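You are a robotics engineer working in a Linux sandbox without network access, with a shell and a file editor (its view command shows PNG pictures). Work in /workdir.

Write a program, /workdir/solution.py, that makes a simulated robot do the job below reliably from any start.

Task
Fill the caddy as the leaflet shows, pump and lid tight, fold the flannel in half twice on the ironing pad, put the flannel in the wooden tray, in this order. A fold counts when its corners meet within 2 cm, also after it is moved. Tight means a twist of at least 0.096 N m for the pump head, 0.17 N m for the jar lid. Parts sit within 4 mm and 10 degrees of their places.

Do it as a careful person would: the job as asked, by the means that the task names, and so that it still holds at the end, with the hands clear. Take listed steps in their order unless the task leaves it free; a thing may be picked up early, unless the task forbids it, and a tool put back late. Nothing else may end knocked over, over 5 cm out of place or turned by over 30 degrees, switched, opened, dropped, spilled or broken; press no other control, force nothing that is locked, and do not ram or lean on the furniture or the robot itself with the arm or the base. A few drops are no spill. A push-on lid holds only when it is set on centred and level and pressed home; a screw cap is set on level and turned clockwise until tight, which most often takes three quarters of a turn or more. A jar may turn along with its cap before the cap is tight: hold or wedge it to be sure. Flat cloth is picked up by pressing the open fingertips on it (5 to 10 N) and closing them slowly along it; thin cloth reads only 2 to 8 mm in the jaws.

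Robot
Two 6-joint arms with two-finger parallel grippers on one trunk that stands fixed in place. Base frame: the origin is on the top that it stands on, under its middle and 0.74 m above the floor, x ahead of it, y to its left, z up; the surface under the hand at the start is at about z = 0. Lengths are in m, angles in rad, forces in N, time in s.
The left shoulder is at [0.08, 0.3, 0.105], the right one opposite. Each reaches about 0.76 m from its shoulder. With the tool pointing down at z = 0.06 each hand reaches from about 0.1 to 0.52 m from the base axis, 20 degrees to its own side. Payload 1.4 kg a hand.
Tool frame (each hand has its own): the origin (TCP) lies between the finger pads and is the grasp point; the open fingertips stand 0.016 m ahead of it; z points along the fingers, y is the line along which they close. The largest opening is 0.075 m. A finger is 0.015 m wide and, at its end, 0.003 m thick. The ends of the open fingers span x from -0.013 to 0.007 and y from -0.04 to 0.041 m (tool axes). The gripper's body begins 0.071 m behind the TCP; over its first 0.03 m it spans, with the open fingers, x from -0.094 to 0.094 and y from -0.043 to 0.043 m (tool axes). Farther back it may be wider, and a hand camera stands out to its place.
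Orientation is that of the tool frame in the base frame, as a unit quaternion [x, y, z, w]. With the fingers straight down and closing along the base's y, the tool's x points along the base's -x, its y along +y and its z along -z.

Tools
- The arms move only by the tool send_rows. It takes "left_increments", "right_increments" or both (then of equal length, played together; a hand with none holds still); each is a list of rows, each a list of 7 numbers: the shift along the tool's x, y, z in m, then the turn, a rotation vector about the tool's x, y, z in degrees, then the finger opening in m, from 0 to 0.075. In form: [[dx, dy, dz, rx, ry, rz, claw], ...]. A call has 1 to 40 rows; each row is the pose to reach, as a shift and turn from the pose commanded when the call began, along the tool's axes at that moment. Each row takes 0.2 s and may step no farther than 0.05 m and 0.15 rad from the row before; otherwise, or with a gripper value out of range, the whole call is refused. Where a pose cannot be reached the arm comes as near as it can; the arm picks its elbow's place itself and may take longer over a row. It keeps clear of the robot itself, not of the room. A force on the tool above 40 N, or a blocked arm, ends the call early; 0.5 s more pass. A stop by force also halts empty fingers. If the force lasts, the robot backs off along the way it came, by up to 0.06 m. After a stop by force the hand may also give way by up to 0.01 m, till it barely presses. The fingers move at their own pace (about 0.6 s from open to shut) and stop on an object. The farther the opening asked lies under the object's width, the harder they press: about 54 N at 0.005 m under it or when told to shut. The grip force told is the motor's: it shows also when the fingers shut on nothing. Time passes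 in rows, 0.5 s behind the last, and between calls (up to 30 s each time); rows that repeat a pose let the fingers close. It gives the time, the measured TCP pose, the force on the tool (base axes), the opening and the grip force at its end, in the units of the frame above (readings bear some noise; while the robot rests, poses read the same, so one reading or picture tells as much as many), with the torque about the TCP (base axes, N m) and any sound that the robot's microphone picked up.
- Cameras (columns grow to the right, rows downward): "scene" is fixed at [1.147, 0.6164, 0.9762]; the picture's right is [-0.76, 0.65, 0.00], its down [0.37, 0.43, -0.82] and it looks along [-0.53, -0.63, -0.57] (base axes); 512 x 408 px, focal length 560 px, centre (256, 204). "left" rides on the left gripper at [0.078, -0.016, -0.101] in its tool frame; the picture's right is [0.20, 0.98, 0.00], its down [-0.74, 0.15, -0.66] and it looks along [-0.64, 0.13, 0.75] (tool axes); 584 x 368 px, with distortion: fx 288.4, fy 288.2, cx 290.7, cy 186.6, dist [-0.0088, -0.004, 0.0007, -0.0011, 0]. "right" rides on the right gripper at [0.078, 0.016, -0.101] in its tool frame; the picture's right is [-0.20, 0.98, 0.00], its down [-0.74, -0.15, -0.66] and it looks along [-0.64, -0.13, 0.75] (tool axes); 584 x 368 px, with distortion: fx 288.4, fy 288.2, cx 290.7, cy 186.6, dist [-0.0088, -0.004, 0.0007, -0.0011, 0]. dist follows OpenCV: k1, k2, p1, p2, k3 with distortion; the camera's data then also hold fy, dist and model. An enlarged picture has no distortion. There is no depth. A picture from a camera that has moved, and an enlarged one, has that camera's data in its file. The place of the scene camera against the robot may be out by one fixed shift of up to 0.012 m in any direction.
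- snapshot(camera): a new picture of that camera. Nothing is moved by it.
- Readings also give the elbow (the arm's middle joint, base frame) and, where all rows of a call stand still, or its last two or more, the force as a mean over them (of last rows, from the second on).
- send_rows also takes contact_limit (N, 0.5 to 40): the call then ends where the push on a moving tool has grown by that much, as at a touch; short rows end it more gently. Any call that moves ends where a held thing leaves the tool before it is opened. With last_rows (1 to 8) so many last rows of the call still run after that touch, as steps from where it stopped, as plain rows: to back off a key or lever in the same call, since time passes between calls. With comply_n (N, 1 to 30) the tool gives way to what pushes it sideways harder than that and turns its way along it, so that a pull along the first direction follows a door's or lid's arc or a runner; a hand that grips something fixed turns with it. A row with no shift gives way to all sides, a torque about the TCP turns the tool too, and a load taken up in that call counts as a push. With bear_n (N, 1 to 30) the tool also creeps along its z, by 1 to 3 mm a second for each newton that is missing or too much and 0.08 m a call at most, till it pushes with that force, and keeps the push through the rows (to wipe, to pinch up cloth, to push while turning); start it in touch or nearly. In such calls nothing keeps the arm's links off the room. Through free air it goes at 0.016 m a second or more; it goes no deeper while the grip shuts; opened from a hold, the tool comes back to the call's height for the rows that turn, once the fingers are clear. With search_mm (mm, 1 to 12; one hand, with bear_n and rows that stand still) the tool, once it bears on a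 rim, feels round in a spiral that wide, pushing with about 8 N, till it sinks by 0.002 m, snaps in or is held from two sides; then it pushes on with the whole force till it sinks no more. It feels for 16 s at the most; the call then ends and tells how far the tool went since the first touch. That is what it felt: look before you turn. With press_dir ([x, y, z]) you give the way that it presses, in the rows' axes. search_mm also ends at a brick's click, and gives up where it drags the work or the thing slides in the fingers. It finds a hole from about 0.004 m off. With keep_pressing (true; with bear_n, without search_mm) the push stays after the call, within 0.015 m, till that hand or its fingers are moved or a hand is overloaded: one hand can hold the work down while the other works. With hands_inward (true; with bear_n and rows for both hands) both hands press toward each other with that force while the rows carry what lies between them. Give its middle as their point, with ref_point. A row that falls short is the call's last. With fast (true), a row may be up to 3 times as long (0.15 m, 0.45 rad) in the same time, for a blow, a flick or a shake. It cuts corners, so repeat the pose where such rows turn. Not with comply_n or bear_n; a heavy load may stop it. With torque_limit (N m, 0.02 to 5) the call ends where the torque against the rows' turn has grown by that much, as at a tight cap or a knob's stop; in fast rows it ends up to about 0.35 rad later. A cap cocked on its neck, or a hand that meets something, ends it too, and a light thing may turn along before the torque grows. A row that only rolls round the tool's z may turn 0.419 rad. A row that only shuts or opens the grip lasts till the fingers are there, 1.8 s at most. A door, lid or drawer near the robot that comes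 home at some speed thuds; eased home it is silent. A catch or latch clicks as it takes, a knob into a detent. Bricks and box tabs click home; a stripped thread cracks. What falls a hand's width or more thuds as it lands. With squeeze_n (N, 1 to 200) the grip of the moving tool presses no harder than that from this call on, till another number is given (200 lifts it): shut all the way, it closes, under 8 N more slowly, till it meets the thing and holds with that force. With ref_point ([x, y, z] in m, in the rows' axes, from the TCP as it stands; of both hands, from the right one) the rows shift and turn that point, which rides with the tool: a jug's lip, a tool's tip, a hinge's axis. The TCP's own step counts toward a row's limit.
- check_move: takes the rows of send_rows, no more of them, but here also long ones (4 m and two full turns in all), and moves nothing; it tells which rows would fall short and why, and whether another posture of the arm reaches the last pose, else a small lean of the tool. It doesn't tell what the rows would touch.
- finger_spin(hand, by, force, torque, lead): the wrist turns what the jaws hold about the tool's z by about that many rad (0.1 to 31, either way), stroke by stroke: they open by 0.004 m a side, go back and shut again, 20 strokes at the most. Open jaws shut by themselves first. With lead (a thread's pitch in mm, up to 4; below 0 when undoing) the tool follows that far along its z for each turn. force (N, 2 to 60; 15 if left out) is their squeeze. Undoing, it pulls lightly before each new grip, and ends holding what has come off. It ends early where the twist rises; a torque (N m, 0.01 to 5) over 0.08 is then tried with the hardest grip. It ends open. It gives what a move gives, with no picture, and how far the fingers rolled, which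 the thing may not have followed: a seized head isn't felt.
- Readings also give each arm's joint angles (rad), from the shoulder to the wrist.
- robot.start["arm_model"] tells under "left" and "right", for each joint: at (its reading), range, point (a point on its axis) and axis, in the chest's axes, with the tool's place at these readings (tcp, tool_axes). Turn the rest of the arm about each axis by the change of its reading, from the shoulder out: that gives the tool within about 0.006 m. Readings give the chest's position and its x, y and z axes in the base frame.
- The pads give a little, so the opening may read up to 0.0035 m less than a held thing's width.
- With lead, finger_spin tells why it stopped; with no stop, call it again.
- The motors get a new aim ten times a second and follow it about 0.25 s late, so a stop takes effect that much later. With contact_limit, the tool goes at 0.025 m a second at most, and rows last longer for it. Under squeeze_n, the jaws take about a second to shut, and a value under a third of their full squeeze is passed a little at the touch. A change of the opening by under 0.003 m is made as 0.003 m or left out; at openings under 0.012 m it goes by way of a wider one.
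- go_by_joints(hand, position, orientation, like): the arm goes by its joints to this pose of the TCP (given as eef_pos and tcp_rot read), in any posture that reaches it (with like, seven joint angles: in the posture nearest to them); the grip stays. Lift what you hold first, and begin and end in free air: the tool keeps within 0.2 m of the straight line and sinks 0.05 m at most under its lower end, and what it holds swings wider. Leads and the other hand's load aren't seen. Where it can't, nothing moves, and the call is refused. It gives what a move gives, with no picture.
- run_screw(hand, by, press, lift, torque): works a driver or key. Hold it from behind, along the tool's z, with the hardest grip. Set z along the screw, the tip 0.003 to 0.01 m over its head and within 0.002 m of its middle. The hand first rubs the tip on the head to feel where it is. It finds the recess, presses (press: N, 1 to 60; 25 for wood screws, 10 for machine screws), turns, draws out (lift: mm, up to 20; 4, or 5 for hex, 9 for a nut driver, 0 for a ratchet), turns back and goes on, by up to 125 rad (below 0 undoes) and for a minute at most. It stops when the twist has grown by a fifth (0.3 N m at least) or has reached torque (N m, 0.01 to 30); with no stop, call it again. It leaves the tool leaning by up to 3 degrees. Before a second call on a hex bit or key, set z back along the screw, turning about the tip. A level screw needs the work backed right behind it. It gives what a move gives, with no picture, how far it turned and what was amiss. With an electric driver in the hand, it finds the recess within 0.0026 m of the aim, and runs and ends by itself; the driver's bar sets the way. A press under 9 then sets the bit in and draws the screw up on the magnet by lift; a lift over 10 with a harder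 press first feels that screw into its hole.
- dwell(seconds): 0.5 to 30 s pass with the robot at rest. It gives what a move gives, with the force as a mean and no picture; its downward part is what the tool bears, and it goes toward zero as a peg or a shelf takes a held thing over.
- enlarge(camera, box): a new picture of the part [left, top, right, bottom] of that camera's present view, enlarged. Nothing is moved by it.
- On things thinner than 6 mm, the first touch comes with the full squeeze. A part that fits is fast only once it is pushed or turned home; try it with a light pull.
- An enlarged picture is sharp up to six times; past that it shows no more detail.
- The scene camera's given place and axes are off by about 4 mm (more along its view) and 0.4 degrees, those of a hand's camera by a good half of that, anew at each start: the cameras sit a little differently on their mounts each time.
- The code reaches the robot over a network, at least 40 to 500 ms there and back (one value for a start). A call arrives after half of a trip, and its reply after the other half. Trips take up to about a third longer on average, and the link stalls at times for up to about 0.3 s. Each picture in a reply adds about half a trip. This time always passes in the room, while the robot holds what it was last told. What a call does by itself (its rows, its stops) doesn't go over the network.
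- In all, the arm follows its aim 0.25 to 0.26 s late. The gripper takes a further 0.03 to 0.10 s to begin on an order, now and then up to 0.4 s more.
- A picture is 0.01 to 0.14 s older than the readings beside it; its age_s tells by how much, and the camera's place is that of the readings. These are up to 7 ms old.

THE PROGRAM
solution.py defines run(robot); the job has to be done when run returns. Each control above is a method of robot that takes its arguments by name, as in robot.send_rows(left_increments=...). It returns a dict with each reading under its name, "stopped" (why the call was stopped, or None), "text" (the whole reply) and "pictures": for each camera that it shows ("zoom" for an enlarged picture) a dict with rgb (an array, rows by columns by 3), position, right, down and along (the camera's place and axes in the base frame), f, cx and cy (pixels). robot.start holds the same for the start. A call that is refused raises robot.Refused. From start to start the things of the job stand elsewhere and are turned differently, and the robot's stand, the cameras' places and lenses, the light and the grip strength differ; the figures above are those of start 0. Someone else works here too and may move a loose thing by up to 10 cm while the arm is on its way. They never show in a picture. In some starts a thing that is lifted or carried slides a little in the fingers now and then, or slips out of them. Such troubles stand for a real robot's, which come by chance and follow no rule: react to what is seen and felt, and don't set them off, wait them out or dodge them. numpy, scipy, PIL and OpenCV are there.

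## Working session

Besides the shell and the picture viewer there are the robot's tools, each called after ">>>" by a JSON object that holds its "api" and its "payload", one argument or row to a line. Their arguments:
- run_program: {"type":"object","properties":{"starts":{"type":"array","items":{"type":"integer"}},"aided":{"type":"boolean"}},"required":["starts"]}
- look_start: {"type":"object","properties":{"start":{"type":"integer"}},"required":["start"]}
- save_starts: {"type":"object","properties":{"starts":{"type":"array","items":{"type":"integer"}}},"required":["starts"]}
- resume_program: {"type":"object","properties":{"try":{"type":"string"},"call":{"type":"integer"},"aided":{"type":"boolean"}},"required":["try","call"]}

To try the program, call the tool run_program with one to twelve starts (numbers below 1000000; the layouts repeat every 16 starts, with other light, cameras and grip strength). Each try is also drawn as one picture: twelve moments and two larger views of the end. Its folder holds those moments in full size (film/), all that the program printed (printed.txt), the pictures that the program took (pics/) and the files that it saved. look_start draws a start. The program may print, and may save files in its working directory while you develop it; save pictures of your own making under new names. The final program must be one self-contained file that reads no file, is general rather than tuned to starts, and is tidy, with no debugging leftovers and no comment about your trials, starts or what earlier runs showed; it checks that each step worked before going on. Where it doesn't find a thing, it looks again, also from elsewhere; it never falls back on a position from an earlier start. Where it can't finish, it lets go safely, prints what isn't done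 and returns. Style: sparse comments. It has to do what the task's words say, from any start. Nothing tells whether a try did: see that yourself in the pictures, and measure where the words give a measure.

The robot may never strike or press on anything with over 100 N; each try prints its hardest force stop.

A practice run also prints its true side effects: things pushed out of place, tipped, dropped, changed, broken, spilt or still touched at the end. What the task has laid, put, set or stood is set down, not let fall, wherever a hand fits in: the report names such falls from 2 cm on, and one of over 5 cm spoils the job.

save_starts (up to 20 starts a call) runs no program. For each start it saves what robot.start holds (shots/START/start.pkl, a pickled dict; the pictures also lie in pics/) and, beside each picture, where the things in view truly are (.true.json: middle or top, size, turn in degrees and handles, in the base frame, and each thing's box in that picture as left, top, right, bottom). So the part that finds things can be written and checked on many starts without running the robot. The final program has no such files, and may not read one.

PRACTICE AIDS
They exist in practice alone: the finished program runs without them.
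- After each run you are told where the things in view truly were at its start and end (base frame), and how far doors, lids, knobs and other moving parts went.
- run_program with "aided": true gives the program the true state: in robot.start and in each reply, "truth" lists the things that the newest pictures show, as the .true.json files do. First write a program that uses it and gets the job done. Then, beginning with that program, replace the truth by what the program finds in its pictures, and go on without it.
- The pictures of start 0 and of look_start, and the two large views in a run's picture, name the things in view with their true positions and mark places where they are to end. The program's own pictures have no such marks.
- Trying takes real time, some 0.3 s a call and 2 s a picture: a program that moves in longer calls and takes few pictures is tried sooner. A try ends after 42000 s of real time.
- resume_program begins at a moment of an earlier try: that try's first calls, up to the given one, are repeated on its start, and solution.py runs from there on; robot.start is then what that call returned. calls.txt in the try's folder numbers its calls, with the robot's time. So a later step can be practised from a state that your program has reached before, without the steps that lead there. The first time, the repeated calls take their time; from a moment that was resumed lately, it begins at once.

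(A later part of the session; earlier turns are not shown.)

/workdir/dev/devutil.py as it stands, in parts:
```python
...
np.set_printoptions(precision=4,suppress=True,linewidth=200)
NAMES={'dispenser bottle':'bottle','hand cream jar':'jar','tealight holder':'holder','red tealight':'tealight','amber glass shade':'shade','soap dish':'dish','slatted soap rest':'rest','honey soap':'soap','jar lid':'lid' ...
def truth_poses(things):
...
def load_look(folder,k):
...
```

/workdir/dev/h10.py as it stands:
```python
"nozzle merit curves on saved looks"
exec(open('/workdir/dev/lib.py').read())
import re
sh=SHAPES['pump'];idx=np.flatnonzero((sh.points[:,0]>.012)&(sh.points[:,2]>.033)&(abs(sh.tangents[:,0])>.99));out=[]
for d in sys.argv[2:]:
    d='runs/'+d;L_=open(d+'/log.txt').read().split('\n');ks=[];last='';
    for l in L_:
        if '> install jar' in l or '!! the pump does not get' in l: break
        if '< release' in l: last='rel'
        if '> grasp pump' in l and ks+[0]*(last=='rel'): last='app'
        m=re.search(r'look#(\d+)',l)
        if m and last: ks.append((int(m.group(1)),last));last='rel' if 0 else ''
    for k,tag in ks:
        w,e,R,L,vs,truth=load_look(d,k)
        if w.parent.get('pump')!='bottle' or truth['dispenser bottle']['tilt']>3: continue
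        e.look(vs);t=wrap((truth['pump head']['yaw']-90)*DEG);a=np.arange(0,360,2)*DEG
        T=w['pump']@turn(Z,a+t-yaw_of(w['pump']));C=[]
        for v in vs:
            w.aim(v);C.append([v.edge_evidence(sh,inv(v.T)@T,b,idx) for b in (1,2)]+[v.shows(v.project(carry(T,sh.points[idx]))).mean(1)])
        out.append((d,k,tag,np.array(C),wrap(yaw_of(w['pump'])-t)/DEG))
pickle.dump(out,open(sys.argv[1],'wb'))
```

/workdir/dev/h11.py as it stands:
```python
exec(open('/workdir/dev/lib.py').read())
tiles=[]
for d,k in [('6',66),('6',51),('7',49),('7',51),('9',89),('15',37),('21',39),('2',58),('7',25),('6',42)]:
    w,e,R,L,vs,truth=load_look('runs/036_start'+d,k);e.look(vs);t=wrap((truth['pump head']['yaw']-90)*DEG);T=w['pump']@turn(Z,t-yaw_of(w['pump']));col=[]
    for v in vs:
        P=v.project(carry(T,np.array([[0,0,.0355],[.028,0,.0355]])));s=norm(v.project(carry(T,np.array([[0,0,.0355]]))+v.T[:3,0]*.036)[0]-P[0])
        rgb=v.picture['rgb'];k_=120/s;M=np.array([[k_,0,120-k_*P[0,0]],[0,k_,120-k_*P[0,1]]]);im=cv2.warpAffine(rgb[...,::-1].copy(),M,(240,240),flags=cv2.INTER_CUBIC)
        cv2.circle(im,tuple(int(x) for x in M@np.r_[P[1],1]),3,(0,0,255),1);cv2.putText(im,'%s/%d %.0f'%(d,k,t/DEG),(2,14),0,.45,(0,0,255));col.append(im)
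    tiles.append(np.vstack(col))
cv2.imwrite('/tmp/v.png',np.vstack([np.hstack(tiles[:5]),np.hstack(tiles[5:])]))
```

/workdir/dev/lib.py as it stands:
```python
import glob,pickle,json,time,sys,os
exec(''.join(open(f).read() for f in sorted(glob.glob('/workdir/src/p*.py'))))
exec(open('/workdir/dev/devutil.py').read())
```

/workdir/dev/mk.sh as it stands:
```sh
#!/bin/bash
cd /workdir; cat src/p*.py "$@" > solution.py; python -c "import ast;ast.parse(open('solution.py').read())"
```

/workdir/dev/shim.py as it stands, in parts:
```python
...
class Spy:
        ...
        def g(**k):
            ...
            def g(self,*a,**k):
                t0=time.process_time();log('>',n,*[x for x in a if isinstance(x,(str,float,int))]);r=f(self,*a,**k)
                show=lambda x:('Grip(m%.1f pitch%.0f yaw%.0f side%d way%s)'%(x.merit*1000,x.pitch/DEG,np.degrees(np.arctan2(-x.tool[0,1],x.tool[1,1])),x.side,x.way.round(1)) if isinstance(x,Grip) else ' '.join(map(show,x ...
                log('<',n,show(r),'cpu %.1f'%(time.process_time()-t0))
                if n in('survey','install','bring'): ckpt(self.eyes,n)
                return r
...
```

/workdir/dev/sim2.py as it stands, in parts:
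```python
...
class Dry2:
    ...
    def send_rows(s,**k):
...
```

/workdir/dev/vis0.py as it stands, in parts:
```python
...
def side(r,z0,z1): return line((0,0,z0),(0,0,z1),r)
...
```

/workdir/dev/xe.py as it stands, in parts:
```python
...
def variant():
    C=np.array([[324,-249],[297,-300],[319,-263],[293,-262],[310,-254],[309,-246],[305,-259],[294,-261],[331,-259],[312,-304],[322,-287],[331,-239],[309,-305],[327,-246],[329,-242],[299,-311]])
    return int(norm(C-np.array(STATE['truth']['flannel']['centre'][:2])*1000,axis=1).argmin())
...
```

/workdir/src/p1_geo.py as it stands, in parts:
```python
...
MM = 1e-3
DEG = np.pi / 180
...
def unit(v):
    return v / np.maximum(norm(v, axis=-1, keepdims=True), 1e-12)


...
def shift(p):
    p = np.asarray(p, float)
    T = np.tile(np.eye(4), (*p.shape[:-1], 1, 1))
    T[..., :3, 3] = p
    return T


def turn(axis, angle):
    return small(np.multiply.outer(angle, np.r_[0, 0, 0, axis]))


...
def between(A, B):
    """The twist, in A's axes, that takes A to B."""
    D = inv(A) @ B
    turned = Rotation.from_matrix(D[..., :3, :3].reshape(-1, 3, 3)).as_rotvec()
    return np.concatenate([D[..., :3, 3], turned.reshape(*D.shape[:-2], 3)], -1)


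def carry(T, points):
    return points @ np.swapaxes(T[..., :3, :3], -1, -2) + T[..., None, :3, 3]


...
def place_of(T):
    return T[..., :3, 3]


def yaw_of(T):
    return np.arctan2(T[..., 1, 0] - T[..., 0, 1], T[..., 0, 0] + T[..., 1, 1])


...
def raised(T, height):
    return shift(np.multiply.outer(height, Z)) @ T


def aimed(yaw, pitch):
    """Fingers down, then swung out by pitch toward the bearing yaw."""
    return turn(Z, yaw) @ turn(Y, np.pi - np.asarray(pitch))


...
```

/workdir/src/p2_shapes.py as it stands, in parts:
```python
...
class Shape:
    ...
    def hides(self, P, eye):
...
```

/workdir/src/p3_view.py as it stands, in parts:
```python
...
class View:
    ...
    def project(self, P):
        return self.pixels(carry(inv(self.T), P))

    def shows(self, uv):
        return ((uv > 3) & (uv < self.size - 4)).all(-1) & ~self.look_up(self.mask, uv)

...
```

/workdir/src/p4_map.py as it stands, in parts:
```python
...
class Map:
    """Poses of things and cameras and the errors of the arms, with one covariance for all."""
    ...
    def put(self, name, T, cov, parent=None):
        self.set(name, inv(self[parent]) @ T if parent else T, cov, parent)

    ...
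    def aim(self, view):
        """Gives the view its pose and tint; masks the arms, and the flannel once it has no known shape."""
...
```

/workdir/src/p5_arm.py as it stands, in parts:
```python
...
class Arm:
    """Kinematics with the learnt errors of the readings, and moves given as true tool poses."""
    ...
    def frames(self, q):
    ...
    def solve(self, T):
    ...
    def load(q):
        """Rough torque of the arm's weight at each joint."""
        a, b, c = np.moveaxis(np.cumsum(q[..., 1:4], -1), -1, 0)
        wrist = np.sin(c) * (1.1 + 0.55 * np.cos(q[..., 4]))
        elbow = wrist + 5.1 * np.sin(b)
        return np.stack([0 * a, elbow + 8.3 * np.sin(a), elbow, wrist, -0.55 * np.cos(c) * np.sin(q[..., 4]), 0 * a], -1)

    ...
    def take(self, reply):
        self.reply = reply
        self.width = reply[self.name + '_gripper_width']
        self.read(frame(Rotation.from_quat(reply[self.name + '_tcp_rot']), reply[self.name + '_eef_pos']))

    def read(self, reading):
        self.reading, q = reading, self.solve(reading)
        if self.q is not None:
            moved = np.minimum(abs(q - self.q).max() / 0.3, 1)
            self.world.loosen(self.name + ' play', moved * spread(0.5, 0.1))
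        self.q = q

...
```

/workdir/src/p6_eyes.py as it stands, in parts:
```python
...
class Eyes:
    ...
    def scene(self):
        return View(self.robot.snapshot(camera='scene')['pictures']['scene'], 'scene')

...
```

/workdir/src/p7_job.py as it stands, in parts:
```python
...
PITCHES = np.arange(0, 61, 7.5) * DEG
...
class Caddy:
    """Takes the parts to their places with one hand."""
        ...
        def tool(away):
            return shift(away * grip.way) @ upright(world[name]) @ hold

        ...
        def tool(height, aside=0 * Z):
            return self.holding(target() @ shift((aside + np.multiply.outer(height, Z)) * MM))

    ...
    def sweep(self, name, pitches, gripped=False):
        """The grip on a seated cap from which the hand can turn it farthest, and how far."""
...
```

View /tmp/v.png

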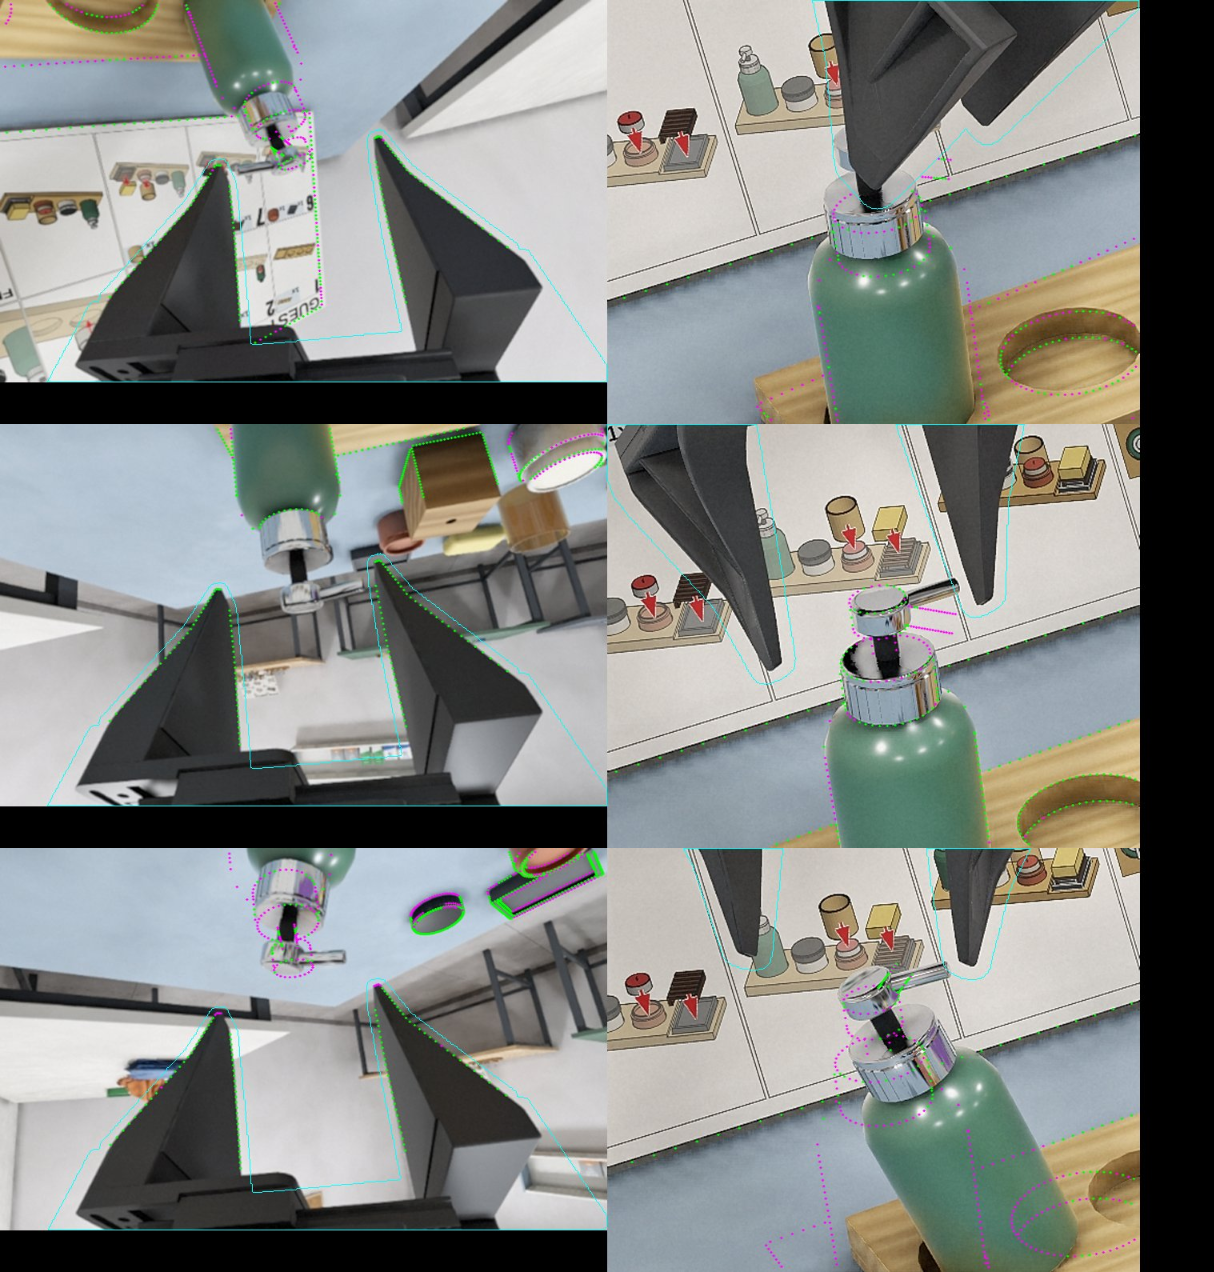

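```bash
cd /workdir; sed -i "s/rgb=v.picture\['rgb'\]/rgb=np.clip(np.exp(v.image)-40,0,255).astype(np.uint8)/" dev/h11.py; sed -n 1,32p src/p3_view.py | grep -n "image"; python dev/h11.py
```

```text
16:        self.image = cv2.GaussianBlur(np.log(self.rgb.astype(np.float32) + 40), (0, 0), 0.7)
23:        return np.minimum(self.image[..., 0], self.image[..., 2]) - self.image[..., 1]
```

View /tmp/v.png

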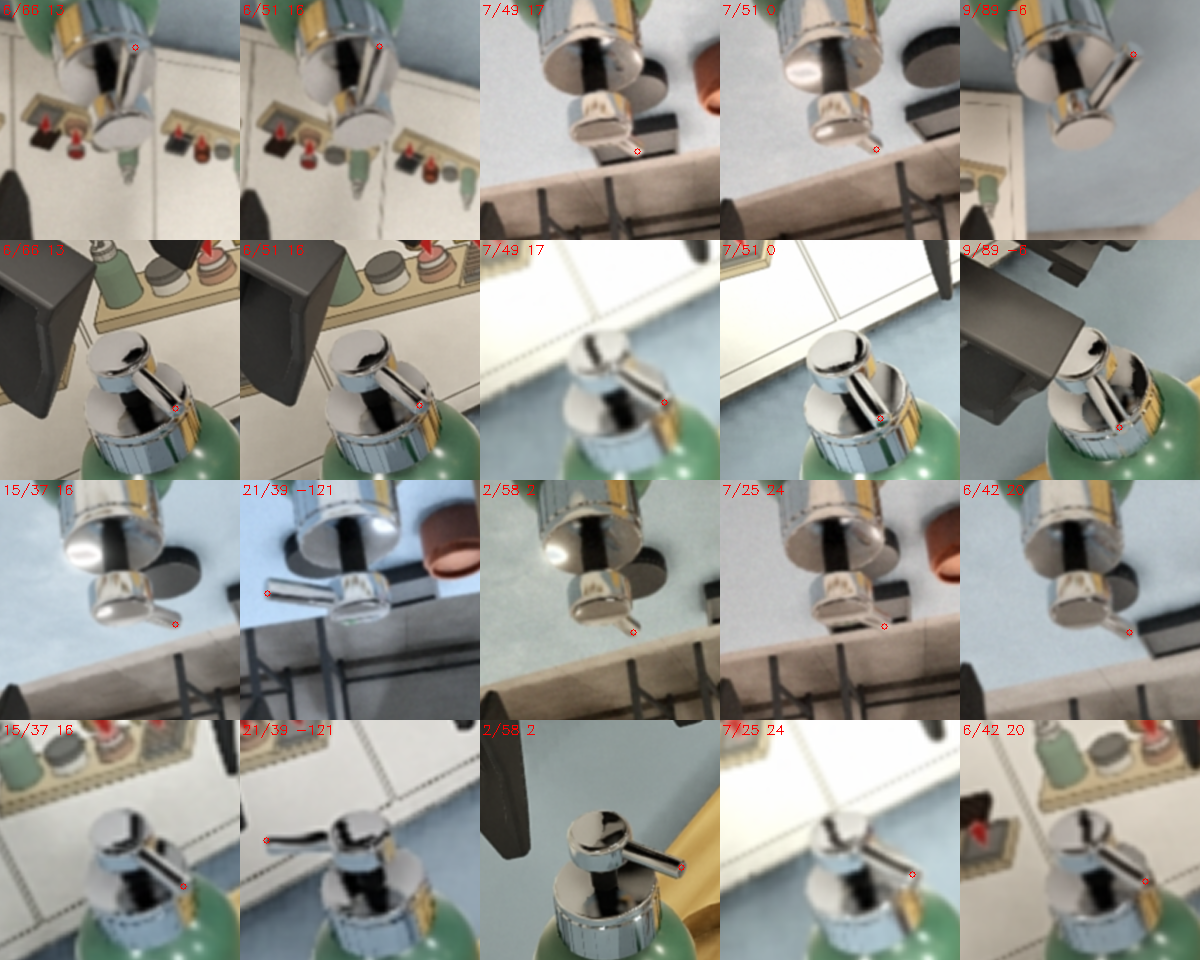

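```bash
cd /workdir; python - <<'EOF'
s=open('dev/h10.py').read()
a=s.index("            w.aim(v);");b=s.index("        out.append")
s=s[:a]+'''            w.aim(v);axis=carry(T,np.arange(11,27.1,1)[:,None]*MM*X+.0355*Z);side=unit(np.cross(T[:,:3,0],axis[:,8]-place_of(v.T)))
            P=axis[:,:,None]+side[:,None,None]*np.arange(-4.5,4.6,.5)[:,None]*MM;uv=v.project(P)
            im=cv2.remap(v.image,uv.reshape(len(T),-1,2).astype(np.float32),None,cv2.INTER_LINEAR).reshape(*uv.shape[:-1],3)
            eye=place_of(inv(T)@v.T);hid=np.array([sh.hides(np.arange(11,27.1,1)[:,None]*MM*X+.0395*Z,e_) for e_ in eye])
            C.append((im.astype(np.float16),v.shows(uv).all(-1),hid))
'''+s[b:].replace('np.array(C)','C')
open('dev/h12.py','w').write(s)
EOF
(python dev/h12.py /tmp/n1.pkl 036_start{3,21,15,2,6} & python dev/h12.py /tmp/n2.pkl 036_start{7,9,10,24}; wait)
cat > /tmp/t.py <<'EOF'
import pickle,numpy as np
from numpy.linalg import norm
D=pickle.load(open('/tmp/n1.pkl','rb'))+pickle.load(open('/tmp/n2.pkl','rb'))
ang=(np.arange(0,360,2)+180)%360-180;rng=np.random.default_rng(0)
def score(c,lam,sat,kind):
    im,sh,hid=c;im=im.astype(np.float32);w=(sh&~hid)*1.
    G=im[:,:,2:]-im[:,:,:-2];A=(im[:,2:]-im[:,:-2])[:,:,1:-1]/2
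    G=G/(norm(G,axis=-1,keepdims=True)+sat)
    M=(G*w[:,:,None,None]).sum(1)/(w.sum(1)+4)[:,None,None];m=norm(M,axis=-1)
    a=norm(A,axis=-1);a=((a/(a+sat))*w[:,1:-1,None]).sum(1)/(w.sum(1)+4)[:,None]
    f=m-lam*a
    return f.mean(1) if kind==0 else np.minimum(f[:,:8].mean(1),f[:,9:].mean(1))
for kind in (0,1):
 for lam in (0,.7,1.4):
  for sat in (.05,.2):
    S=[[score(c,lam,sat,kind) for c in d[3]] for d in D];out=''
    for nm,f in (('hand',lambda s:s[0]),('scene',lambda s:s[1]),('both',lambda s:s[0]+s[1])):
        e=[];g=[]
        for s,d in zip(S,D):
            if nm!='hand' and d[3][1][1][abs(ang)<35].mean(1).min()<.9: continue
            m=f(s);g.append(ang[m.argmax()])
            for p in (-22,-12,0): e.append(ang[(m-9*((ang-p<-10)|(ang-p>32))).argmax()])
        e=np.array(e);out+=' | %s %d >6 %.2f >15 %.2f glob %.2f'%(nm,len(g),(abs(e)>6).mean(),(abs(e)>15).mean(),(abs(np.array(g))>8).mean())
    print(kind,lam,sat,out)
EOF
python /tmp/t.py
```

```text
0 0 0.05  | hand 181 >6 0.28 >15 0.09 glob 0.64 | scene 66 >6 0.02 >15 0.00 glob 0.30 | both 66 >6 0.02 >15 0.00 glob 0.18
0 0 0.2  | hand 181 >6 0.32 >15 0.10 glob 0.66 | scene 66 >6 0.02 >15 0.00 glob 0.33 | both 66 >6 0.03 >15 0.01 glob 0.18
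0 0.7 0.05  | hand 181 >6 0.16 >15 0.04 glob 0.45 | scene 66 >6 0.02 >15 0.01 glob 0.26 | both 66 >6 0.00 >15 0.00 glob 0.21
0 0.7 0.2  | hand 181 >6 0.18 >15 0.04 glob 0.48 | scene 66 >6 0.02 >15 0.00 glob 0.27 | both 66 >6 0.00 >15 0.00 glob 0.15
0 1.4 0.05  | hand 181 >6 0.12 >15 0.03 glob 0.43 | scene 66 >6 0.06 >15 0.03 glob 0.38 | both 66 >6 0.04 >15 0.03 glob 0.30
0 1.4 0.2  | hand 181 >6 0.13 >15 0.02 glob 0.36 | scene 66 >6 0.03 >15 0.01 glob 0.21 | both 66 >6 0.01 >15 0.01 glob 0.20
1 0 0.05  | hand 181 >6 0.37 >15 0.13 glob 0.68 | scene 66 >6 0.02 >15 0.00 glob 0.30 | both 66 >6 0.02 >15 0.01 glob 0.21
1 0 0.2  | hand 181 >6 0.41 >15 0.14 glob 0.76 | scene 66 >6 0.09 >15 0.03 glob 0.35 | both 66 >6 0.08 >15 0.02 glob 0.23
1 0.7 0.05  | hand 181 >6 0.27 >15 0.07 glob 0.54 | scene 66 >6 0.02 >15 0.01 glob 0.27 | both 66 >6 0.03 >15 0.00 glob 0.20
1 0.7 0.2  | hand 181 >6 0.29 >15 0.08 glob 0.62 | scene 66 >6 0.03 >15 0.00 glob 0.27 | both 66 >6 0.03 >15 0.00 glob 0.15
1 1.4 0.05  | hand 181 >6 0.21 >15 0.07 glob 0.52 | scene 66 >6 0.07 >15 0.02 glob 0.47 | both 66 >6 0.07 >15 0.04 glob 0.33
1 1.4 0.2  | hand 181 >6 0.21 >15 0.05 glob 0.42 | scene 66 >6 0.04 >15 0.01 glob 0.18 | both 66 >6 0.02 >15 0.02 glob 0.17
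```

```bash
cd /workdir; sed -i 's/w=(sh&~hid)\*1\./w=sh*1./' /tmp/t.py; python /tmp/t.py | sed -n 3,4p; cat > /tmp/u.py <<'EOF'
exec(open('/workdir/dev/lib.py').read())
w,e,R,L,vs,truth=load_look('runs/036_start24',40);C=Caddy(w,e,R);T=w['pump'];print('yaw',yaw_of(T)/DEG,'leaflet',place_of(w['leaflet']),yaw_of(w['leaflet'])/DEG,truth['caddy leaflet']['centre'],truth['caddy leaflet']['yaw'],place_of(w['caddy']))
for a in range(0,360,15):
    w.put('pump',shift(place_of(T))@turn(Z,a*DEG),np.eye(6)*1e-6,'bottle');an,g=C.sweep('pump',PITCHES[1:7]);print(a,'%.0f'%(an/DEG),g and '(p%.0f y%.0f)'%(g.pitch/DEG,np.degrees(np.arctan2(-g.tool[0,1],g.tool[1,1]))),end='; ')
EOF
python /tmp/u.py; echo; grep -A45 "> install dish" runs/036_start6/log.txt | grep -v "send_rows" | cut -c1-150 | sed 's/ERR.*//' | head -32;  grep -A45 "> install dish" runs/036_start7/log.txt | grep -v "send_rows" | cut -c1-150 | sed 's/ERR.*//' | head -16
```

```text
0 0.7 0.05  | hand 181 >6 0.16 >15 0.04 glob 0.45 | scene 66 >6 0.02 >15 0.01 glob 0.26 | both 66 >6 0.00 >15 0.00 glob 0.21
0 0.7 0.2  | hand 181 >6 0.18 >15 0.04 glob 0.48 | scene 66 >6 0.02 >15 0.00 glob 0.27 | both 66 >6 0.00 >15 0.00 glob 0.15
yaw 25.88744038622225 leaflet [ 0.0636 -0.6033  0.    ] -0.9919080645612619 [0.011, -0.67, 0.133] 95.0 [ 0.2187 -0.6232 -0.    ]
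0 130 (p30 y-10); 15 130 (p30 y-10); 30 5 (p38 y-135); 45 20 (p22 y-115); 60 40 (p30 y-100); 75 55 (p30 y-85); 90 70 (p30 y-70); 105 85 (p30 y-55); 120 100 (p30 y-40); 135 115 (p30 y-25); 150 130 (p30 y-10); 165 130 (p30 y-10); 180 130 (p30 y-10); 195 15 (p45 y-125); 210 30 (p45 y-110); 225 45 (p45 y-95); 240 60 (p45 y-80); 255 75 (p45 y-65); 270 90 (p45 y-50); 285 100 (p45 y-40); 300 110 (p38 y-30); 315 120 (p30 y-20); 330 130 (p30 y-10); 345 130 (p30 y-10); 
[610 1152] > install dish
[610 1152] > plan dish
[610 1152] < plan Grip(m9.4 pitch45 yaw-86 side0 way[0. 0. 1.]) [ 0.4415 -0.6428  0.    ] cpu 1.3
[610 1152] > grasp dish
[613 1157] look#112 cpu 0.3  lea9 dis7 fin10 || cad9 fla10 pad10 lea10 bot8 dis7 res10 hol7 tea9 jar10 soa9 blo10 sha8 pum9 lid9 
[614 1161]    shiver trust 0 miss [ 1.  -1.4  3.3]
[615 1163]    shiver trust 1 miss [ 0.6 -1.3  4.5]
[616 1166]    shiver trust 1 miss [-0.7  1.5 -5.2]
[616 1166] @ UNSTEADY [-0.7  1.5 -5.2]
[616 1166] < grasp False cpu 0.4
[616 1166] > plan dish
[616 1166] < plan Grip(m9.4 pitch45 yaw-86 side0 way[0. 0. 1.]) [ 0.3589 -0.7074  0.    ] cpu 1.3
[616 1166] > grasp dish
[619 1168] look#113 cpu 0.3  lea9 dis6 fin10 || cad9 fla10 pad10 lea10 bot8 dis7 res10 hol7 tea8 jar9 soa9 blo10 sha8 pum8 lid9 
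[620 1171]    shiver trust 0 miss [-0.6  0.   1.3]
[621 1175]    shiver trust 0 miss [-0.5 -0.3 -1.5]
[623 1175] look#114 cpu 0.1  lea9 dis6 fin10 || dis9 tea10 
[624 1178]    shiver trust 0 miss [-1.3  0.5 -6.3]
[625 1181]    shiver trust 1 miss [0.9 0.2 2.7]
[626 1184]    shiver trust 1 miss [ 0.2 -0.5  4.1]
[626 1184] @ UNSTEADY [ 0.2 -0.5  4.1]
[630 1186] look#115 cpu 0.3  lea9 dis6 fin10 || cad9 fla10 pad10 lea10 bot8 dis7 res10 hol8 tea7 jar9 soa9 blo10 sha8 pum9 lid9 
[630 1186] < grasp False cpu 0.9
[630 1186] > plan dish
[630 1186] < plan Grip(m9.4 pitch45 yaw-86 side0 way[0. 0. 1.]) [ 0.4393 -0.6506  0.    ] cpu 1.3
[630 1186] > grasp dish
[633 1189] look#116 cpu 0.3  lea9 dis6 fin10 || cad9 fla10 pad10 lea10 bot8 dis7 res10 hol7 tea8 jar9 soa9 blo10 sha9 pum9 lid9 
[634 1192]    shiver trust 0 miss [-2.3 -1.  -2.1]
[635 1194]    shiver trust 1 miss [2.4 0.2 1.6]
[636 1197]    shiver trust 1 miss [-0.6  0.7  1.4]
[503 1038] > install dish
[503 1038] > plan dish
[503 1038] < plan Grip(m7.4 pitch45 yaw-91 side0 way[0.  0.3 0.9]) [ 0.3792 -0.7125 -0.    ] cpu 1.8
[503 1038] > grasp dish
[506 1044] look#86 cpu 0.3  dis7 fin10 || cad9 fla10 pad9 lea10 bot8 lid9 dis7 res10 hol8 jar7 soa9 blo8 sha7 pum9 
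[507 1048]    shiver trust 0 miss [-0.6 -0.7  1.1]
[508 1052]    shiver trust 0 miss [-0.7 -1.1  2.1]
[509 1054]    shiver trust 1 miss [-0.9  1.8 -3.5]
[510 1057]    shiver trust 1 miss [ 1.4 -1.4  6.7]
[510 1057] @ UNSTEADY [ 1.4 -1.4  6.7]
[514 1060] look#87 cpu 0.2  cad8 dis7 fin10 || cad9 fla10 pad9 lea10 bot8 lid9 dis8 hol7 jar7 soa8 blo9 sha7 pum9 
[514 1060] < grasp False cpu 0.7
[514 1060] > plan dish
[514 1060] < plan Grip(m7.4 pitch45 yaw-91 side0 way[0.  0.3 0.9]) [ 0.3499 -0.7106 -0.    ] cpu 1.6
[514 1060] > grasp dish
[517 1063] look#88 cpu 0.3  dis6 fin10 || cad9 fla10 pad9 lea10 bot7 lid9 dis7 res9 hol7 jar6 soa9 blo8 sha7 pum8 
```

```bash
cd /workdir; cat > /tmp/u.py <<'EOF'
exec(open('/workdir/dev/lib.py').read())
for d in sorted(glob.glob('runs/03[46]_start*')):
    w,e,R,L,vs,truth=load_look(d,4);t=truth.get('caddy leaflet');c=truth['bamboo caddy']
    if t: print(d[5:],((place_of(w['leaflet'])-place_of(w['caddy'])-np.array(t['centre'])+c['centre'])[:2]*1000).round(),'%.0f'%(yaw_of(w['leaflet'])/DEG-t['yaw']+90),e.leaflet_seen,end=' | ')
w,e,R,L,vs,truth=load_look('runs/036_start24',4)
f=sorted(glob.glob('runs/036_start24/pics/*scene.png'));print(f)
p=json.load(open(f[0][:-3]+'json'));print(p)
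EOF
python /tmp/u.py; sed -n 200,209p src/p2_shapes.py; grep -n "^BOARD" src/p2_shapes.py; ls runs/036_start24/pics | head -8
```

```text
034_start12 [-0.  1.] -1 True | 034_start15 [1. 0.] -0 True | 034_start2 [2. 1.] -1 True | 034_start21 [3. 2.] -1 True | 034_start24 [133. -43.] -182 True | 034_start6 [ 2. -0.] 1 True | 034_start7 [ 2. -0.] -0 True | 034_start9 [ 5. -1.] -1 True | 036_start10 [ 1. -3.] 1 True | 036_start12 [-0.  1.] -1 True | 036_start15 [1. 0.] -0 True | 036_start2 [3. 1.] -1 True | 036_start21 [3. 2.] -1 True | 036_start24 [62. 74.] -6 False | 036_start3 [-0. -0.] 0 True | 036_start6 [ 2. -0.] 1 True | 036_start7 [ 2. -0.] -0 True | 036_start9 [ 5. -1.] -1 True | ['runs/036_start24/pics/000_scene.png', 'runs/036_start24/pics/007_scene.png']
{'position': [0.8893, 0.5462, 0.7313], 'right': [-0.8862, 0.4634, 0.0], 'down': [0.2543, 0.4863, -0.836], 'along': [-0.3874, -0.7408, -0.5488], 'f': 539.1, 'cx': 256.0, 'cy': 204.0, 'age_s': 0.114}
        [box(164.4, -164.4, 164.4, 0, 6), box(163.3, -163.3, 163.3, 0, 20), box(160, -160, 160, 0, 22)], [],
        (211, 201, 185), square(154, 22, 0), 90, 0.8),
    'flannel': Shape([selvedge(23.5), selvedge(27.3)], [flat_cloth], [], (163, 120, 178), square(125, 27, 0), 360, 0.8),
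    'tray': Shape(
        [square(106.5, 0.3, 14), square(107.3, 26, 14), square(102, 26, 14)],
        [box(107, -107, 107, 0, 26)], [box(102, -102, 102, 5, 50)], (151, 102, 58), square(80, 8, 0), 90, 0.8),
    'leaflet': Shape(
        [loop(BOARD)], [convex(BOARD + [(-96, -210, 0), (-96, 210, 0)])], [], (223, 215, 204),
        loop([(90, -202, 9), (90, 202, 9), (-60, 202, 258), (-60, -202, 258)]), 360, 3),
}
151:BOARD = [(94, -210, 2), (94, 210, 2), (-64, 210, 265), (-64, -210, 265)]
000_left.json
000_left.png
000_right.json
000_right.png
000_scene.json
000_scene.png
001_zoom.json
001_zoom.png
```

View /workdir/runs/036_start24/look002.jpg

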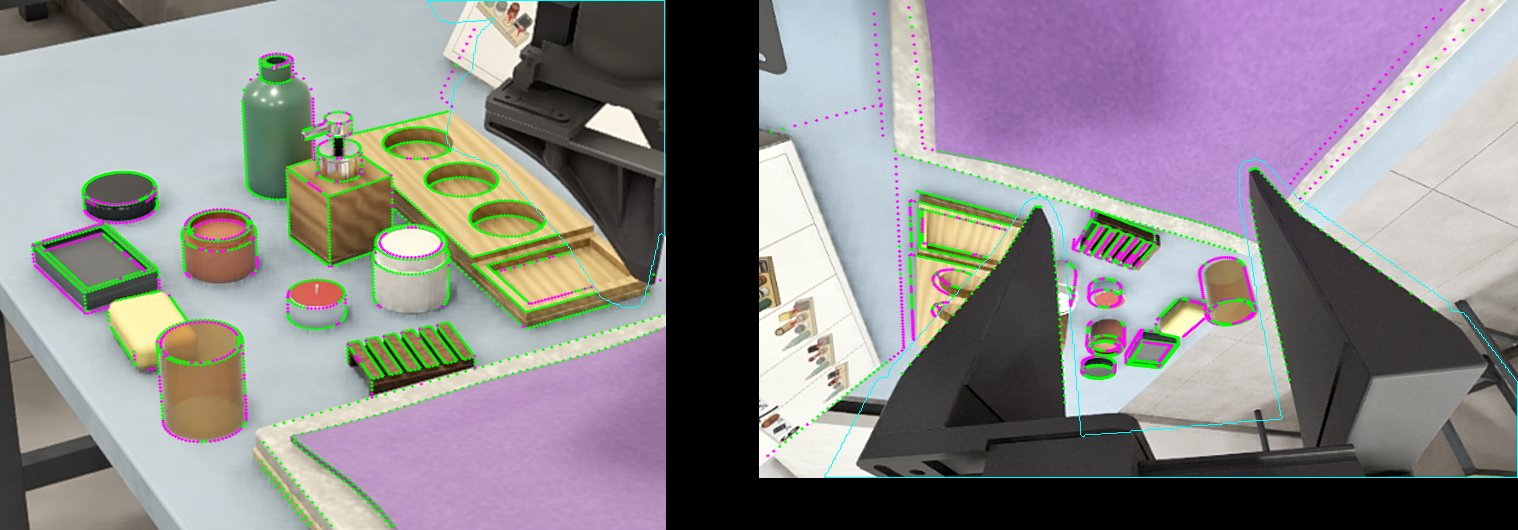

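```bash
cd /workdir; cat > dev/xi.py <<'EOF'

def experiment(robot):
    world=Map();R=Arm(robot,'right',world);cmd=R.reading;D=[];V=variant()
    def go(qs,tag):
        nonlocal cmd
        T=R.frames(np.array(qs))[-1];s=between(cmd,T);rows=np.c_[s[:,:3],s[:,3:]/DEG,np.full(len(s),.075)].tolist()
        R.take(robot.send_rows(right_increments=rows));cmd=T[-1];D.append((tag,qs[-1],R.q,R.reading,cmd))
    G=[shift([.65,-.32,.12])@aimed(-40*DEG,45*DEG),shift([.53,-.32,.15])@aimed(55*DEG,32*DEG),shift([.39,-.32,.12])@aimed(10*DEG,20*DEG)][V%3];q0=R.solve(G)
    qa=R.solve(raised(cmd,.08));go(np.linspace(R.q,qa,6)[1:],'start');qb=R.solve(raised(G,.06));go(np.linspace(qa,qb,36)[1:],'start');go(np.linspace(qb,q0,6)[1:],'start')
    rng=np.random.default_rng(V)
    for k in range(7):
      for p,pat in (('A',[.6,1,-1,1,1,.8]),('B',[.6,1,-1,-1,-1,.8]),('C',[.6,1,1,-1,-1,.8])):
        for amp,rep,n in ((.8,1,8),(1.1,1,10),(1.5,1,12),(.8,2,8)):
            d=rng.normal(size=6)*DEG;go([q0+d]*2+[q0+d*rng.uniform(0,.5),q0],'come')
            a=np.repeat(np.linspace(amp,.15,n)*(-1)**np.arange(n),rep)
            go(list(q0+np.outer(a,pat)*DEG)+[q0],'%s %s %s %s'%(p,amp,rep,n))
    pickle.dump(D,open('D.pkl','wb'))
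EOF
dev/mk.sh dev/devutil.py dev/shim.py dev/xe.py dev/xi.py
```

```text
(no output)
```

>>> {"api": "run_program", "payload": {
  "starts": [6,7,2],
  "aided": true
}}

```text
start 6: the program ran to its end; ended at 55 s after 25 calls; force stops 0; side effects: none; picture: runs/037_start6/film.png
truly, at the start (base frame, m): dispenser bottle middle [0.325, -0.703, 0.049], turned 98.0 degrees; hand cream jar middle [0.335, -0.545, 0.021], turned 90.0 degrees; tealight holder middle [0.416, -0.648, 0.017], turned 94.0 degrees; red tealight middle [0.46, -0.57, 0.008], turned 87.0 degrees; amber glass shade middle [0.431, -0.503, 0.028], turned 94.0 degrees; soap dish middle [0.505, -0.705, 0.008], turned -176.0 degrees; slatted soap rest middle [0.351, -0.48, 0.008], turned 89.0 degrees; honey soap middle [0.505, -0.487, 0.011], turned -163.0 degrees; pump head middle [0.327, -0.621, 0.051], turned 89.0 degrees; jar lid middle [0.415, -0.758, 0.007], turned 102.0 degrees; flannel middle [0.305, -0.259, 0.025], its own corners [[0.457, -0.4, 0.026], [0.447, -0.119, 0.027], [0.163, -0.124, 0.025], [0.173, -0.405, 0.025]], 100% lying open; ironing pad top [0.307, -0.261, 0.022], turned 90.0 degrees; wooden tray top [0.304, 0.09, 0.005], turned 118.0 degrees; bamboo caddy middle [0.23, -0.615, 0.009], turned 90.0 degrees; pump block middle [0.321, -0.621, 0.027], turned 89.0 degrees; caddy leaflet middle [0.065, -0.688, 0.133], turned 89.0 degrees
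truly, at the end (base frame, m): dispenser bottle middle [0.325, -0.703, 0.049], turned 98.0 degrees; hand cream jar middle [0.335, -0.545, 0.021], turned 90.0 degrees; tealight holder middle [0.416, -0.648, 0.017], turned 94.0 degrees; red tealight middle [0.46, -0.57, 0.008], turned 87.0 degrees; amber glass shade middle [0.431, -0.503, 0.028], turned 94.0 degrees; soap dish middle [0.505, -0.705, 0.008], turned -176.0 degrees; slatted soap rest middle [0.351, -0.48, 0.008], turned 89.0 degrees; honey soap middle [0.505, -0.487, 0.011], turned -163.0 degrees; pump head middle [0.327, -0.621, 0.051], turned 89.0 degrees; jar lid middle [0.415, -0.758, 0.007], turned 102.0 degrees; flannel middle [0.305, -0.259, 0.025], its own corners [[0.457, -0.4, 0.026], [0.447, -0.119, 0.027], [0.163, -0.124, 0.025], [0.173, -0.405, 0.025]], 100% lying open; ironing pad top [0.307, -0.261, 0.022], turned 90.0 degrees; wooden tray top [0.304, 0.09, 0.005], turned 118.0 degrees; wooden tray middle [0.304, 0.09, 0.015], turned 118.0 degrees; ironing pad middle [0.307, -0.261, 0.011], turned 90.0 degrees; pump block middle [0.321, -0.621, 0.027], turned 89.0 degrees
rep,n))
    ~~^^^^^^^^^^^^^^^^^^^^^^^^^^^^^^^^^^^^^^^^^^^^^^^^^^^^^^^^^^^^^^^
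  File "solution.py", line 2099, in go
    R.take(robot.send_rows(right_increments=rows));cmd=T[-1];D.append((tag,qs[-1],R.q,R.reading,cmd))
           ~~~~~~~~~~~~~~~^^^^^^^^^^^^^^^^^^^^^^^
  File "solution.py", line 1995, in g
    r=f(**k);STATE['calls']+=1;s.note(r)
           ~~~~~~~~~~~~^^
Refused: row 2 steps farther than a row can; nothing moved

start 7: the program ran to its end; ended at 395 s after 171 calls; force stops 0; side effects: none; picture: runs/037_start7/film.png
truly, at the start (base frame, m): dispenser bottle middle [0.333, -0.716, 0.049], turned 86.0 degrees; hand cream jar middle [0.352, -0.552, 0.021], turned 91.0 degrees; tealight holder middle [0.409, -0.647, 0.017], turned 85.0 degrees; red tealight middle [0.414, -0.581, 0.008], turned 95.0 degrees; amber glass shade middle [0.431, -0.51, 0.028], turned 100.0 degrees; soap dish middle [0.496, -0.726, 0.008], turned 179.0 degrees; slatted soap rest middle [0.351, -0.488, 0.008], turned 92.0 degrees; honey soap middle [0.514, -0.53, 0.011], turned 173.0 degrees; pump head middle [0.327, -0.627, 0.051], turned 90.0 degrees; jar lid middle [0.41, -0.717, 0.007], turned 90.0 degrees; flannel middle [0.294, -0.261, 0.025], its own corners [[0.449, -0.398, 0.026], [0.432, -0.117, 0.027], [0.149, -0.129, 0.025], [0.165, -0.41, 0.025]], 100% lying open; ironing pad top [0.295, -0.262, 0.022], turned 91.0 degrees; wooden tray top [0.348, 0.072, 0.005], turned 123.0 degrees; bamboo caddy middle [0.23, -0.615, 0.009], turned 90.0 degrees; pump block middle [0.321, -0.627, 0.027], turned 90.0 degrees; caddy leaflet middle [0.011, -0.652, 0.133], turned 90.0 degrees
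truly, at the end (base frame, m): dispenser bottle middle [0.333, -0.716, 0.049], turned 86.0 degrees; hand cream jar middle [0.352, -0.552, 0.021], turned 91.0 degrees; tealight holder middle [0.409, -0.647, 0.017], turned 85.0 degrees; red tealight middle [0.414, -0.581, 0.008], turned 95.0 degrees; amber glass shade middle [0.431, -0.51, 0.028], turned 100.0 degrees; soap dish middle [0.496, -0.726, 0.008], turned 179.0 degrees; slatted soap rest middle [0.351, -0.488, 0.008], turned 92.0 degrees; honey soap middle [0.514, -0.53, 0.011], turned 173.0 degrees; pump head middle [0.327, -0.627, 0.051], turned 90.0 degrees; jar lid middle [0.41, -0.717, 0.007], turned 90.0 degrees; flannel middle [0.294, -0.261, 0.025], its own corners [[0.449, -0.398, 0.026], [0.432, -0.117, 0.027], [0.149, -0.129, 0.025], [0.165, -0.41, 0.025]], 100% lying open; ironing pad top [0.295, -0.262, 0.022], turned 91.0 degrees; wooden tray top [0.348, 0.072, 0.005], turned 123.0 degrees; wooden tray middle [0.348, 0.072, 0.015], turned 123.0 degrees; ironing pad middle [0.295, -0.262, 0.011], turned 91.0 degrees; pump block middle [0.321, -0.627, 0.027], turned 90.0 degrees

start 2: the program ran to its end; ended at 431 s after 171 calls; force stops 0; side effects: none; picture: runs/037_start2/film.png
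truly, at the start (base frame, m): dispenser bottle middle [0.325, -0.729, 0.049], turned 102.0 degrees; hand cream jar middle [0.349, -0.558, 0.021], turned 85.0 degrees; tealight holder middle [0.42, -0.645, 0.017], turned 90.0 degrees; red tealight middle [0.42, -0.585, 0.008], turned 90.0 degrees; amber glass shade middle [0.433, -0.519, 0.028], turned 72.0 degrees; soap dish middle [0.504, -0.678, 0.008], turned 171.0 degrees; slatted soap rest middle [0.344, -0.487, 0.008], turned 85.0 degrees; honey soap middle [0.51, -0.549, 0.011], turned -178.0 degrees; pump head middle [0.345, -0.637, 0.051], turned 105.0 degrees; jar lid middle [0.416, -0.758, 0.007], turned 69.0 degrees; flannel middle [0.319, -0.263, 0.025], its own corners [[0.473, -0.4, 0.026], [0.458, -0.119, 0.027], [0.174, -0.13, 0.025], [0.19, -0.411, 0.025]], 100% lying open; ironing pad top [0.321, -0.264, 0.022], turned 91.0 degrees; wooden tray top [0.23, 0.053, 0.005], turned 79.0 degrees; bamboo caddy middle [0.23, -0.615, 0.009], turned 90.0 degrees; pump block middle [0.339, -0.638, 0.027], turned 105.0 degrees; caddy leaflet middle [-0.012, -0.643, 0.133], turned 91.0 degrees
truly, at the end (base frame, m): dispenser bottle middle [0.325, -0.729, 0.049], turned 102.0 degrees; hand cream jar middle [0.349, -0.558, 0.021], turned 85.0 degrees; tealight holder middle [0.42, -0.645, 0.017], turned 90.0 degrees; red tealight middle [0.42, -0.585, 0.008], turned 90.0 degrees; amber glass shade middle [0.433, -0.519, 0.028], turned 72.0 degrees; soap dish middle [0.504, -0.678, 0.008], turned 171.0 degrees; slatted soap rest middle [0.344, -0.487, 0.008], turned 85.0 degrees; honey soap middle [0.51, -0.549, 0.011], turned -178.0 degrees; pump head middle [0.345, -0.637, 0.051], turned 105.0 degrees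; jar lid middle [0.416, -0.758, 0.007], turned 69.0 degrees; flannel middle [0.319, -0.263, 0.025], its own corners [[0.473, -0.4, 0.026], [0.458, -0.119, 0.027], [0.174, -0.13, 0.025], [0.19, -0.411, 0.025]], 100% lying open; ironing pad top [0.321, -0.264, 0.022], turned 91.0 degrees; ironing pad middle [0.321, -0.264, 0.011], turned 91.0 degrees; wooden tray middle [0.23, 0.053, 0.015], turned 79.0 degrees; pump block middle [0.339, -0.638, 0.027], turned 105.0 degrees; bamboo caddy middle [0.23, -0.615, 0.009], turned 90.0 degrees
```

```bash
cd /workdir; cat > /tmp/d.py <<'EOF'
import pickle,numpy as np,collections,sys
np.set_printoptions(suppress=True,linewidth=160)
for s in sys.argv[1:]:
    D=pickle.load(open('runs/%s/D.pkl'%s,'rb'));G=collections.defaultdict(list);print(s)
    for tag,qc,q,T,C in D:
        if tag!='start': G[tag].append(np.r_[np.degrees(q-qc),(T[:3,3]-C[:3,3])*1000])
    for t,v in G.items(): v=np.array(v);print(t.ljust(11),'m',v.mean(0)[1:3].round(2),v.mean(0)[6:].round(1),'sd',v.std(0)[:6].round(2),v.std(0)[6:].round(1))
EOF
python /tmp/d.py 037_start7 037_start2; tail -4 runs/037_start6/log.txt | cut -c1-250; sed -n 5,9p runs/037_start6/log.txt | cut -c1-250
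```

```text
037_start7
come        m [-1.92 11.76] [  1.8  -3.2 -37. ] sd [0.15 0.42 0.46 0.35 0.17 0.23] [0.9 1.2 2.7]
A 0.8 1 8   m [-1.83 11.45] [  1.9  -2.8 -36.4] sd [0.1  0.15 0.35 0.22 0.09 0.12] [0.5 0.6 1. ]
A 1.1 1 10  m [-1.9  11.91] [  1.6  -3.  -38. ] sd [0.08 0.29 0.48 0.33 0.07 0.1 ] [0.4 0.8 1.2]
A 1.5 1 12  m [-1.88 11.68] [  1.4  -3.  -37.2] sd [0.06 0.12 0.21 0.15 0.09 0.06] [0.5 0.5 1.2]
A 0.8 2 8   m [-1.92 11.91] [  1.5  -3.  -37.8] sd [0.04 0.17 0.2  0.16 0.08 0.13] [0.2 0.4 1.5]
B 0.8 1 8   m [-1.88 11.83] [  1.2  -2.8 -37.8] sd [0.12 0.16 0.33 0.17 0.09 0.11] [0.7 0.8 1. ]
B 1.1 1 10  m [-1.89 11.66] [  1.3  -3.  -36.9] sd [0.09 0.14 0.29 0.3  0.09 0.07] [0.4 0.8 1.6]
B 1.5 1 12  m [-1.94 11.7 ] [  1.4  -3.  -36.6] sd [0.11 0.16 0.31 0.2  0.08 0.13] [0.5 0.7 0.8]
B 0.8 2 8   m [-1.69 11.52] [  1.6  -3.3 -37.9] sd [0.08 0.22 0.35 0.16 0.08 0.06] [0.8 0.6 1.1]
C 0.8 1 8   m [-1.76 11.56] [  1.7  -2.9 -37.6] sd [0.08 0.18 0.45 0.34 0.05 0.09] [0.6 0.6 1.3]
C 1.1 1 10  m [-1.84 11.4 ] [  1.9  -2.7 -36.1] sd [0.09 0.34 0.41 0.24 0.08 0.09] [0.8 0.7 1.5]
C 1.5 1 12  m [-1.9  11.66] [  1.6  -2.6 -36.9] sd [0.05 0.23 0.41 0.25 0.05 0.1 ] [0.5 0.4 0.7]
C 0.8 2 8   m [-1.89 11.73] [  1.9  -3.2 -37.2] sd [0.08 0.19 0.27 0.23 0.11 0.09] [0.4 0.6 1.1]
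037_start2
come        m [1.15 7.14] [  1.5  -3.3 -36.7] sd [0.17 0.31 0.29 0.23 0.23 0.19] [1.1 1.1 1.8]
A 0.8 1 8   m [1.13 7.22] [  1.4  -3.1 -37. ] sd [0.06 0.16 0.21 0.13 0.09 0.14] [0.5 0.4 0.6]
A 1.1 1 10  m [1.04 7.3 ] [  1.   -3.  -36.9] sd [0.08 0.1  0.11 0.13 0.07 0.04] [0.2 0.5 0.6]
A 1.5 1 12  m [1.21 7.05] [  1.5  -3.1 -36.7] sd [0.09 0.14 0.18 0.17 0.06 0.09] [0.4 0.5 0.4]
A 0.8 2 8   m [1.13 7.18] [  1.5  -3.2 -36.8] sd [0.05 0.11 0.15 0.14 0.06 0.11] [0.3 0.3 0.4]
B 0.8 1 8   m [1.21 7.07] [  1.3  -3.4 -36.7] sd [0.09 0.07 0.13 0.09 0.07 0.14] [0.4 0.6 0.6]
B 1.1 1 10  m [1.06 7.28] [  0.8  -3.1 -36.9] sd [0.07 0.13 0.23 0.17 0.13 0.11] [0.8 0.3 0.7]
B 1.5 1 12  m [1.32 7.07] [  1.7  -3.5 -37.3] sd [0.09 0.16 0.27 0.15 0.06 0.09] [0.9 0.5 0.7]
B 0.8 2 8   m [1.12 7.23] [  0.6  -3.3 -37.1] sd [0.09 0.13 0.18 0.17 0.06 0.11] [0.5 0.5 0.8]
C 0.8 1 8   m [1.16 7.18] [  1.   -3.4 -37. ] sd [0.08 0.15 0.25 0.15 0.09 0.11] [0.7 0.4 0.7]
C 1.1 1 10  m [1.28 7.04] [  1.6  -2.8 -37. ] sd [0.14 0.19 0.17 0.17 0.12 0.08] [0.7 0.7 0.5]
C 1.5 1 12  m [1.35 6.95] [  1.7  -3.2 -36.9] sd [0.05 0.22 0.19 0.11 0.03 0.08] [0.7 0.3 0.9]
C 0.8 2 8   m [1.25 7.06] [  1.4  -3.3 -36.9] sd [0.14 0.1  0.17 0.22 0.09 0.09] [0.3 0.7 0.6]
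Refused: row 2 steps farther than a row can; nothing moved

[5 14]    send_rows 9 {} r p[ 651.5 -323.6   83.7] F[1.  0.5 1.1] M[-0.02  0.    0.05] w75.0 g0  
[6 15]    send_rows 4 {} r p[ 650.2 -321.1   75.9] F[ 0.5 -0.6  0.1] M[ 0.    0.01 -0.01] w75.0 g0  
[7 18]    send_rows 11 {} r p[ 652.1 -323.2   86.4] F[ 1.6 -0.6  0. ] M[-0.03  0.07  0.04] w75.0 g0  
[8 20]    send_rows 4 {} r p[ 649.4 -324.2   76. ] F[ 4.1 -0.2  0.6] M[ 0.01  0.02 -0.01] w75.0 g0  
[9 23]    send_rows 13 {} r p[ 652.  -320.8   85.6] F[8.6 1.  2.2] M[0.03 0.04 0.05] w75.0 g0  
```

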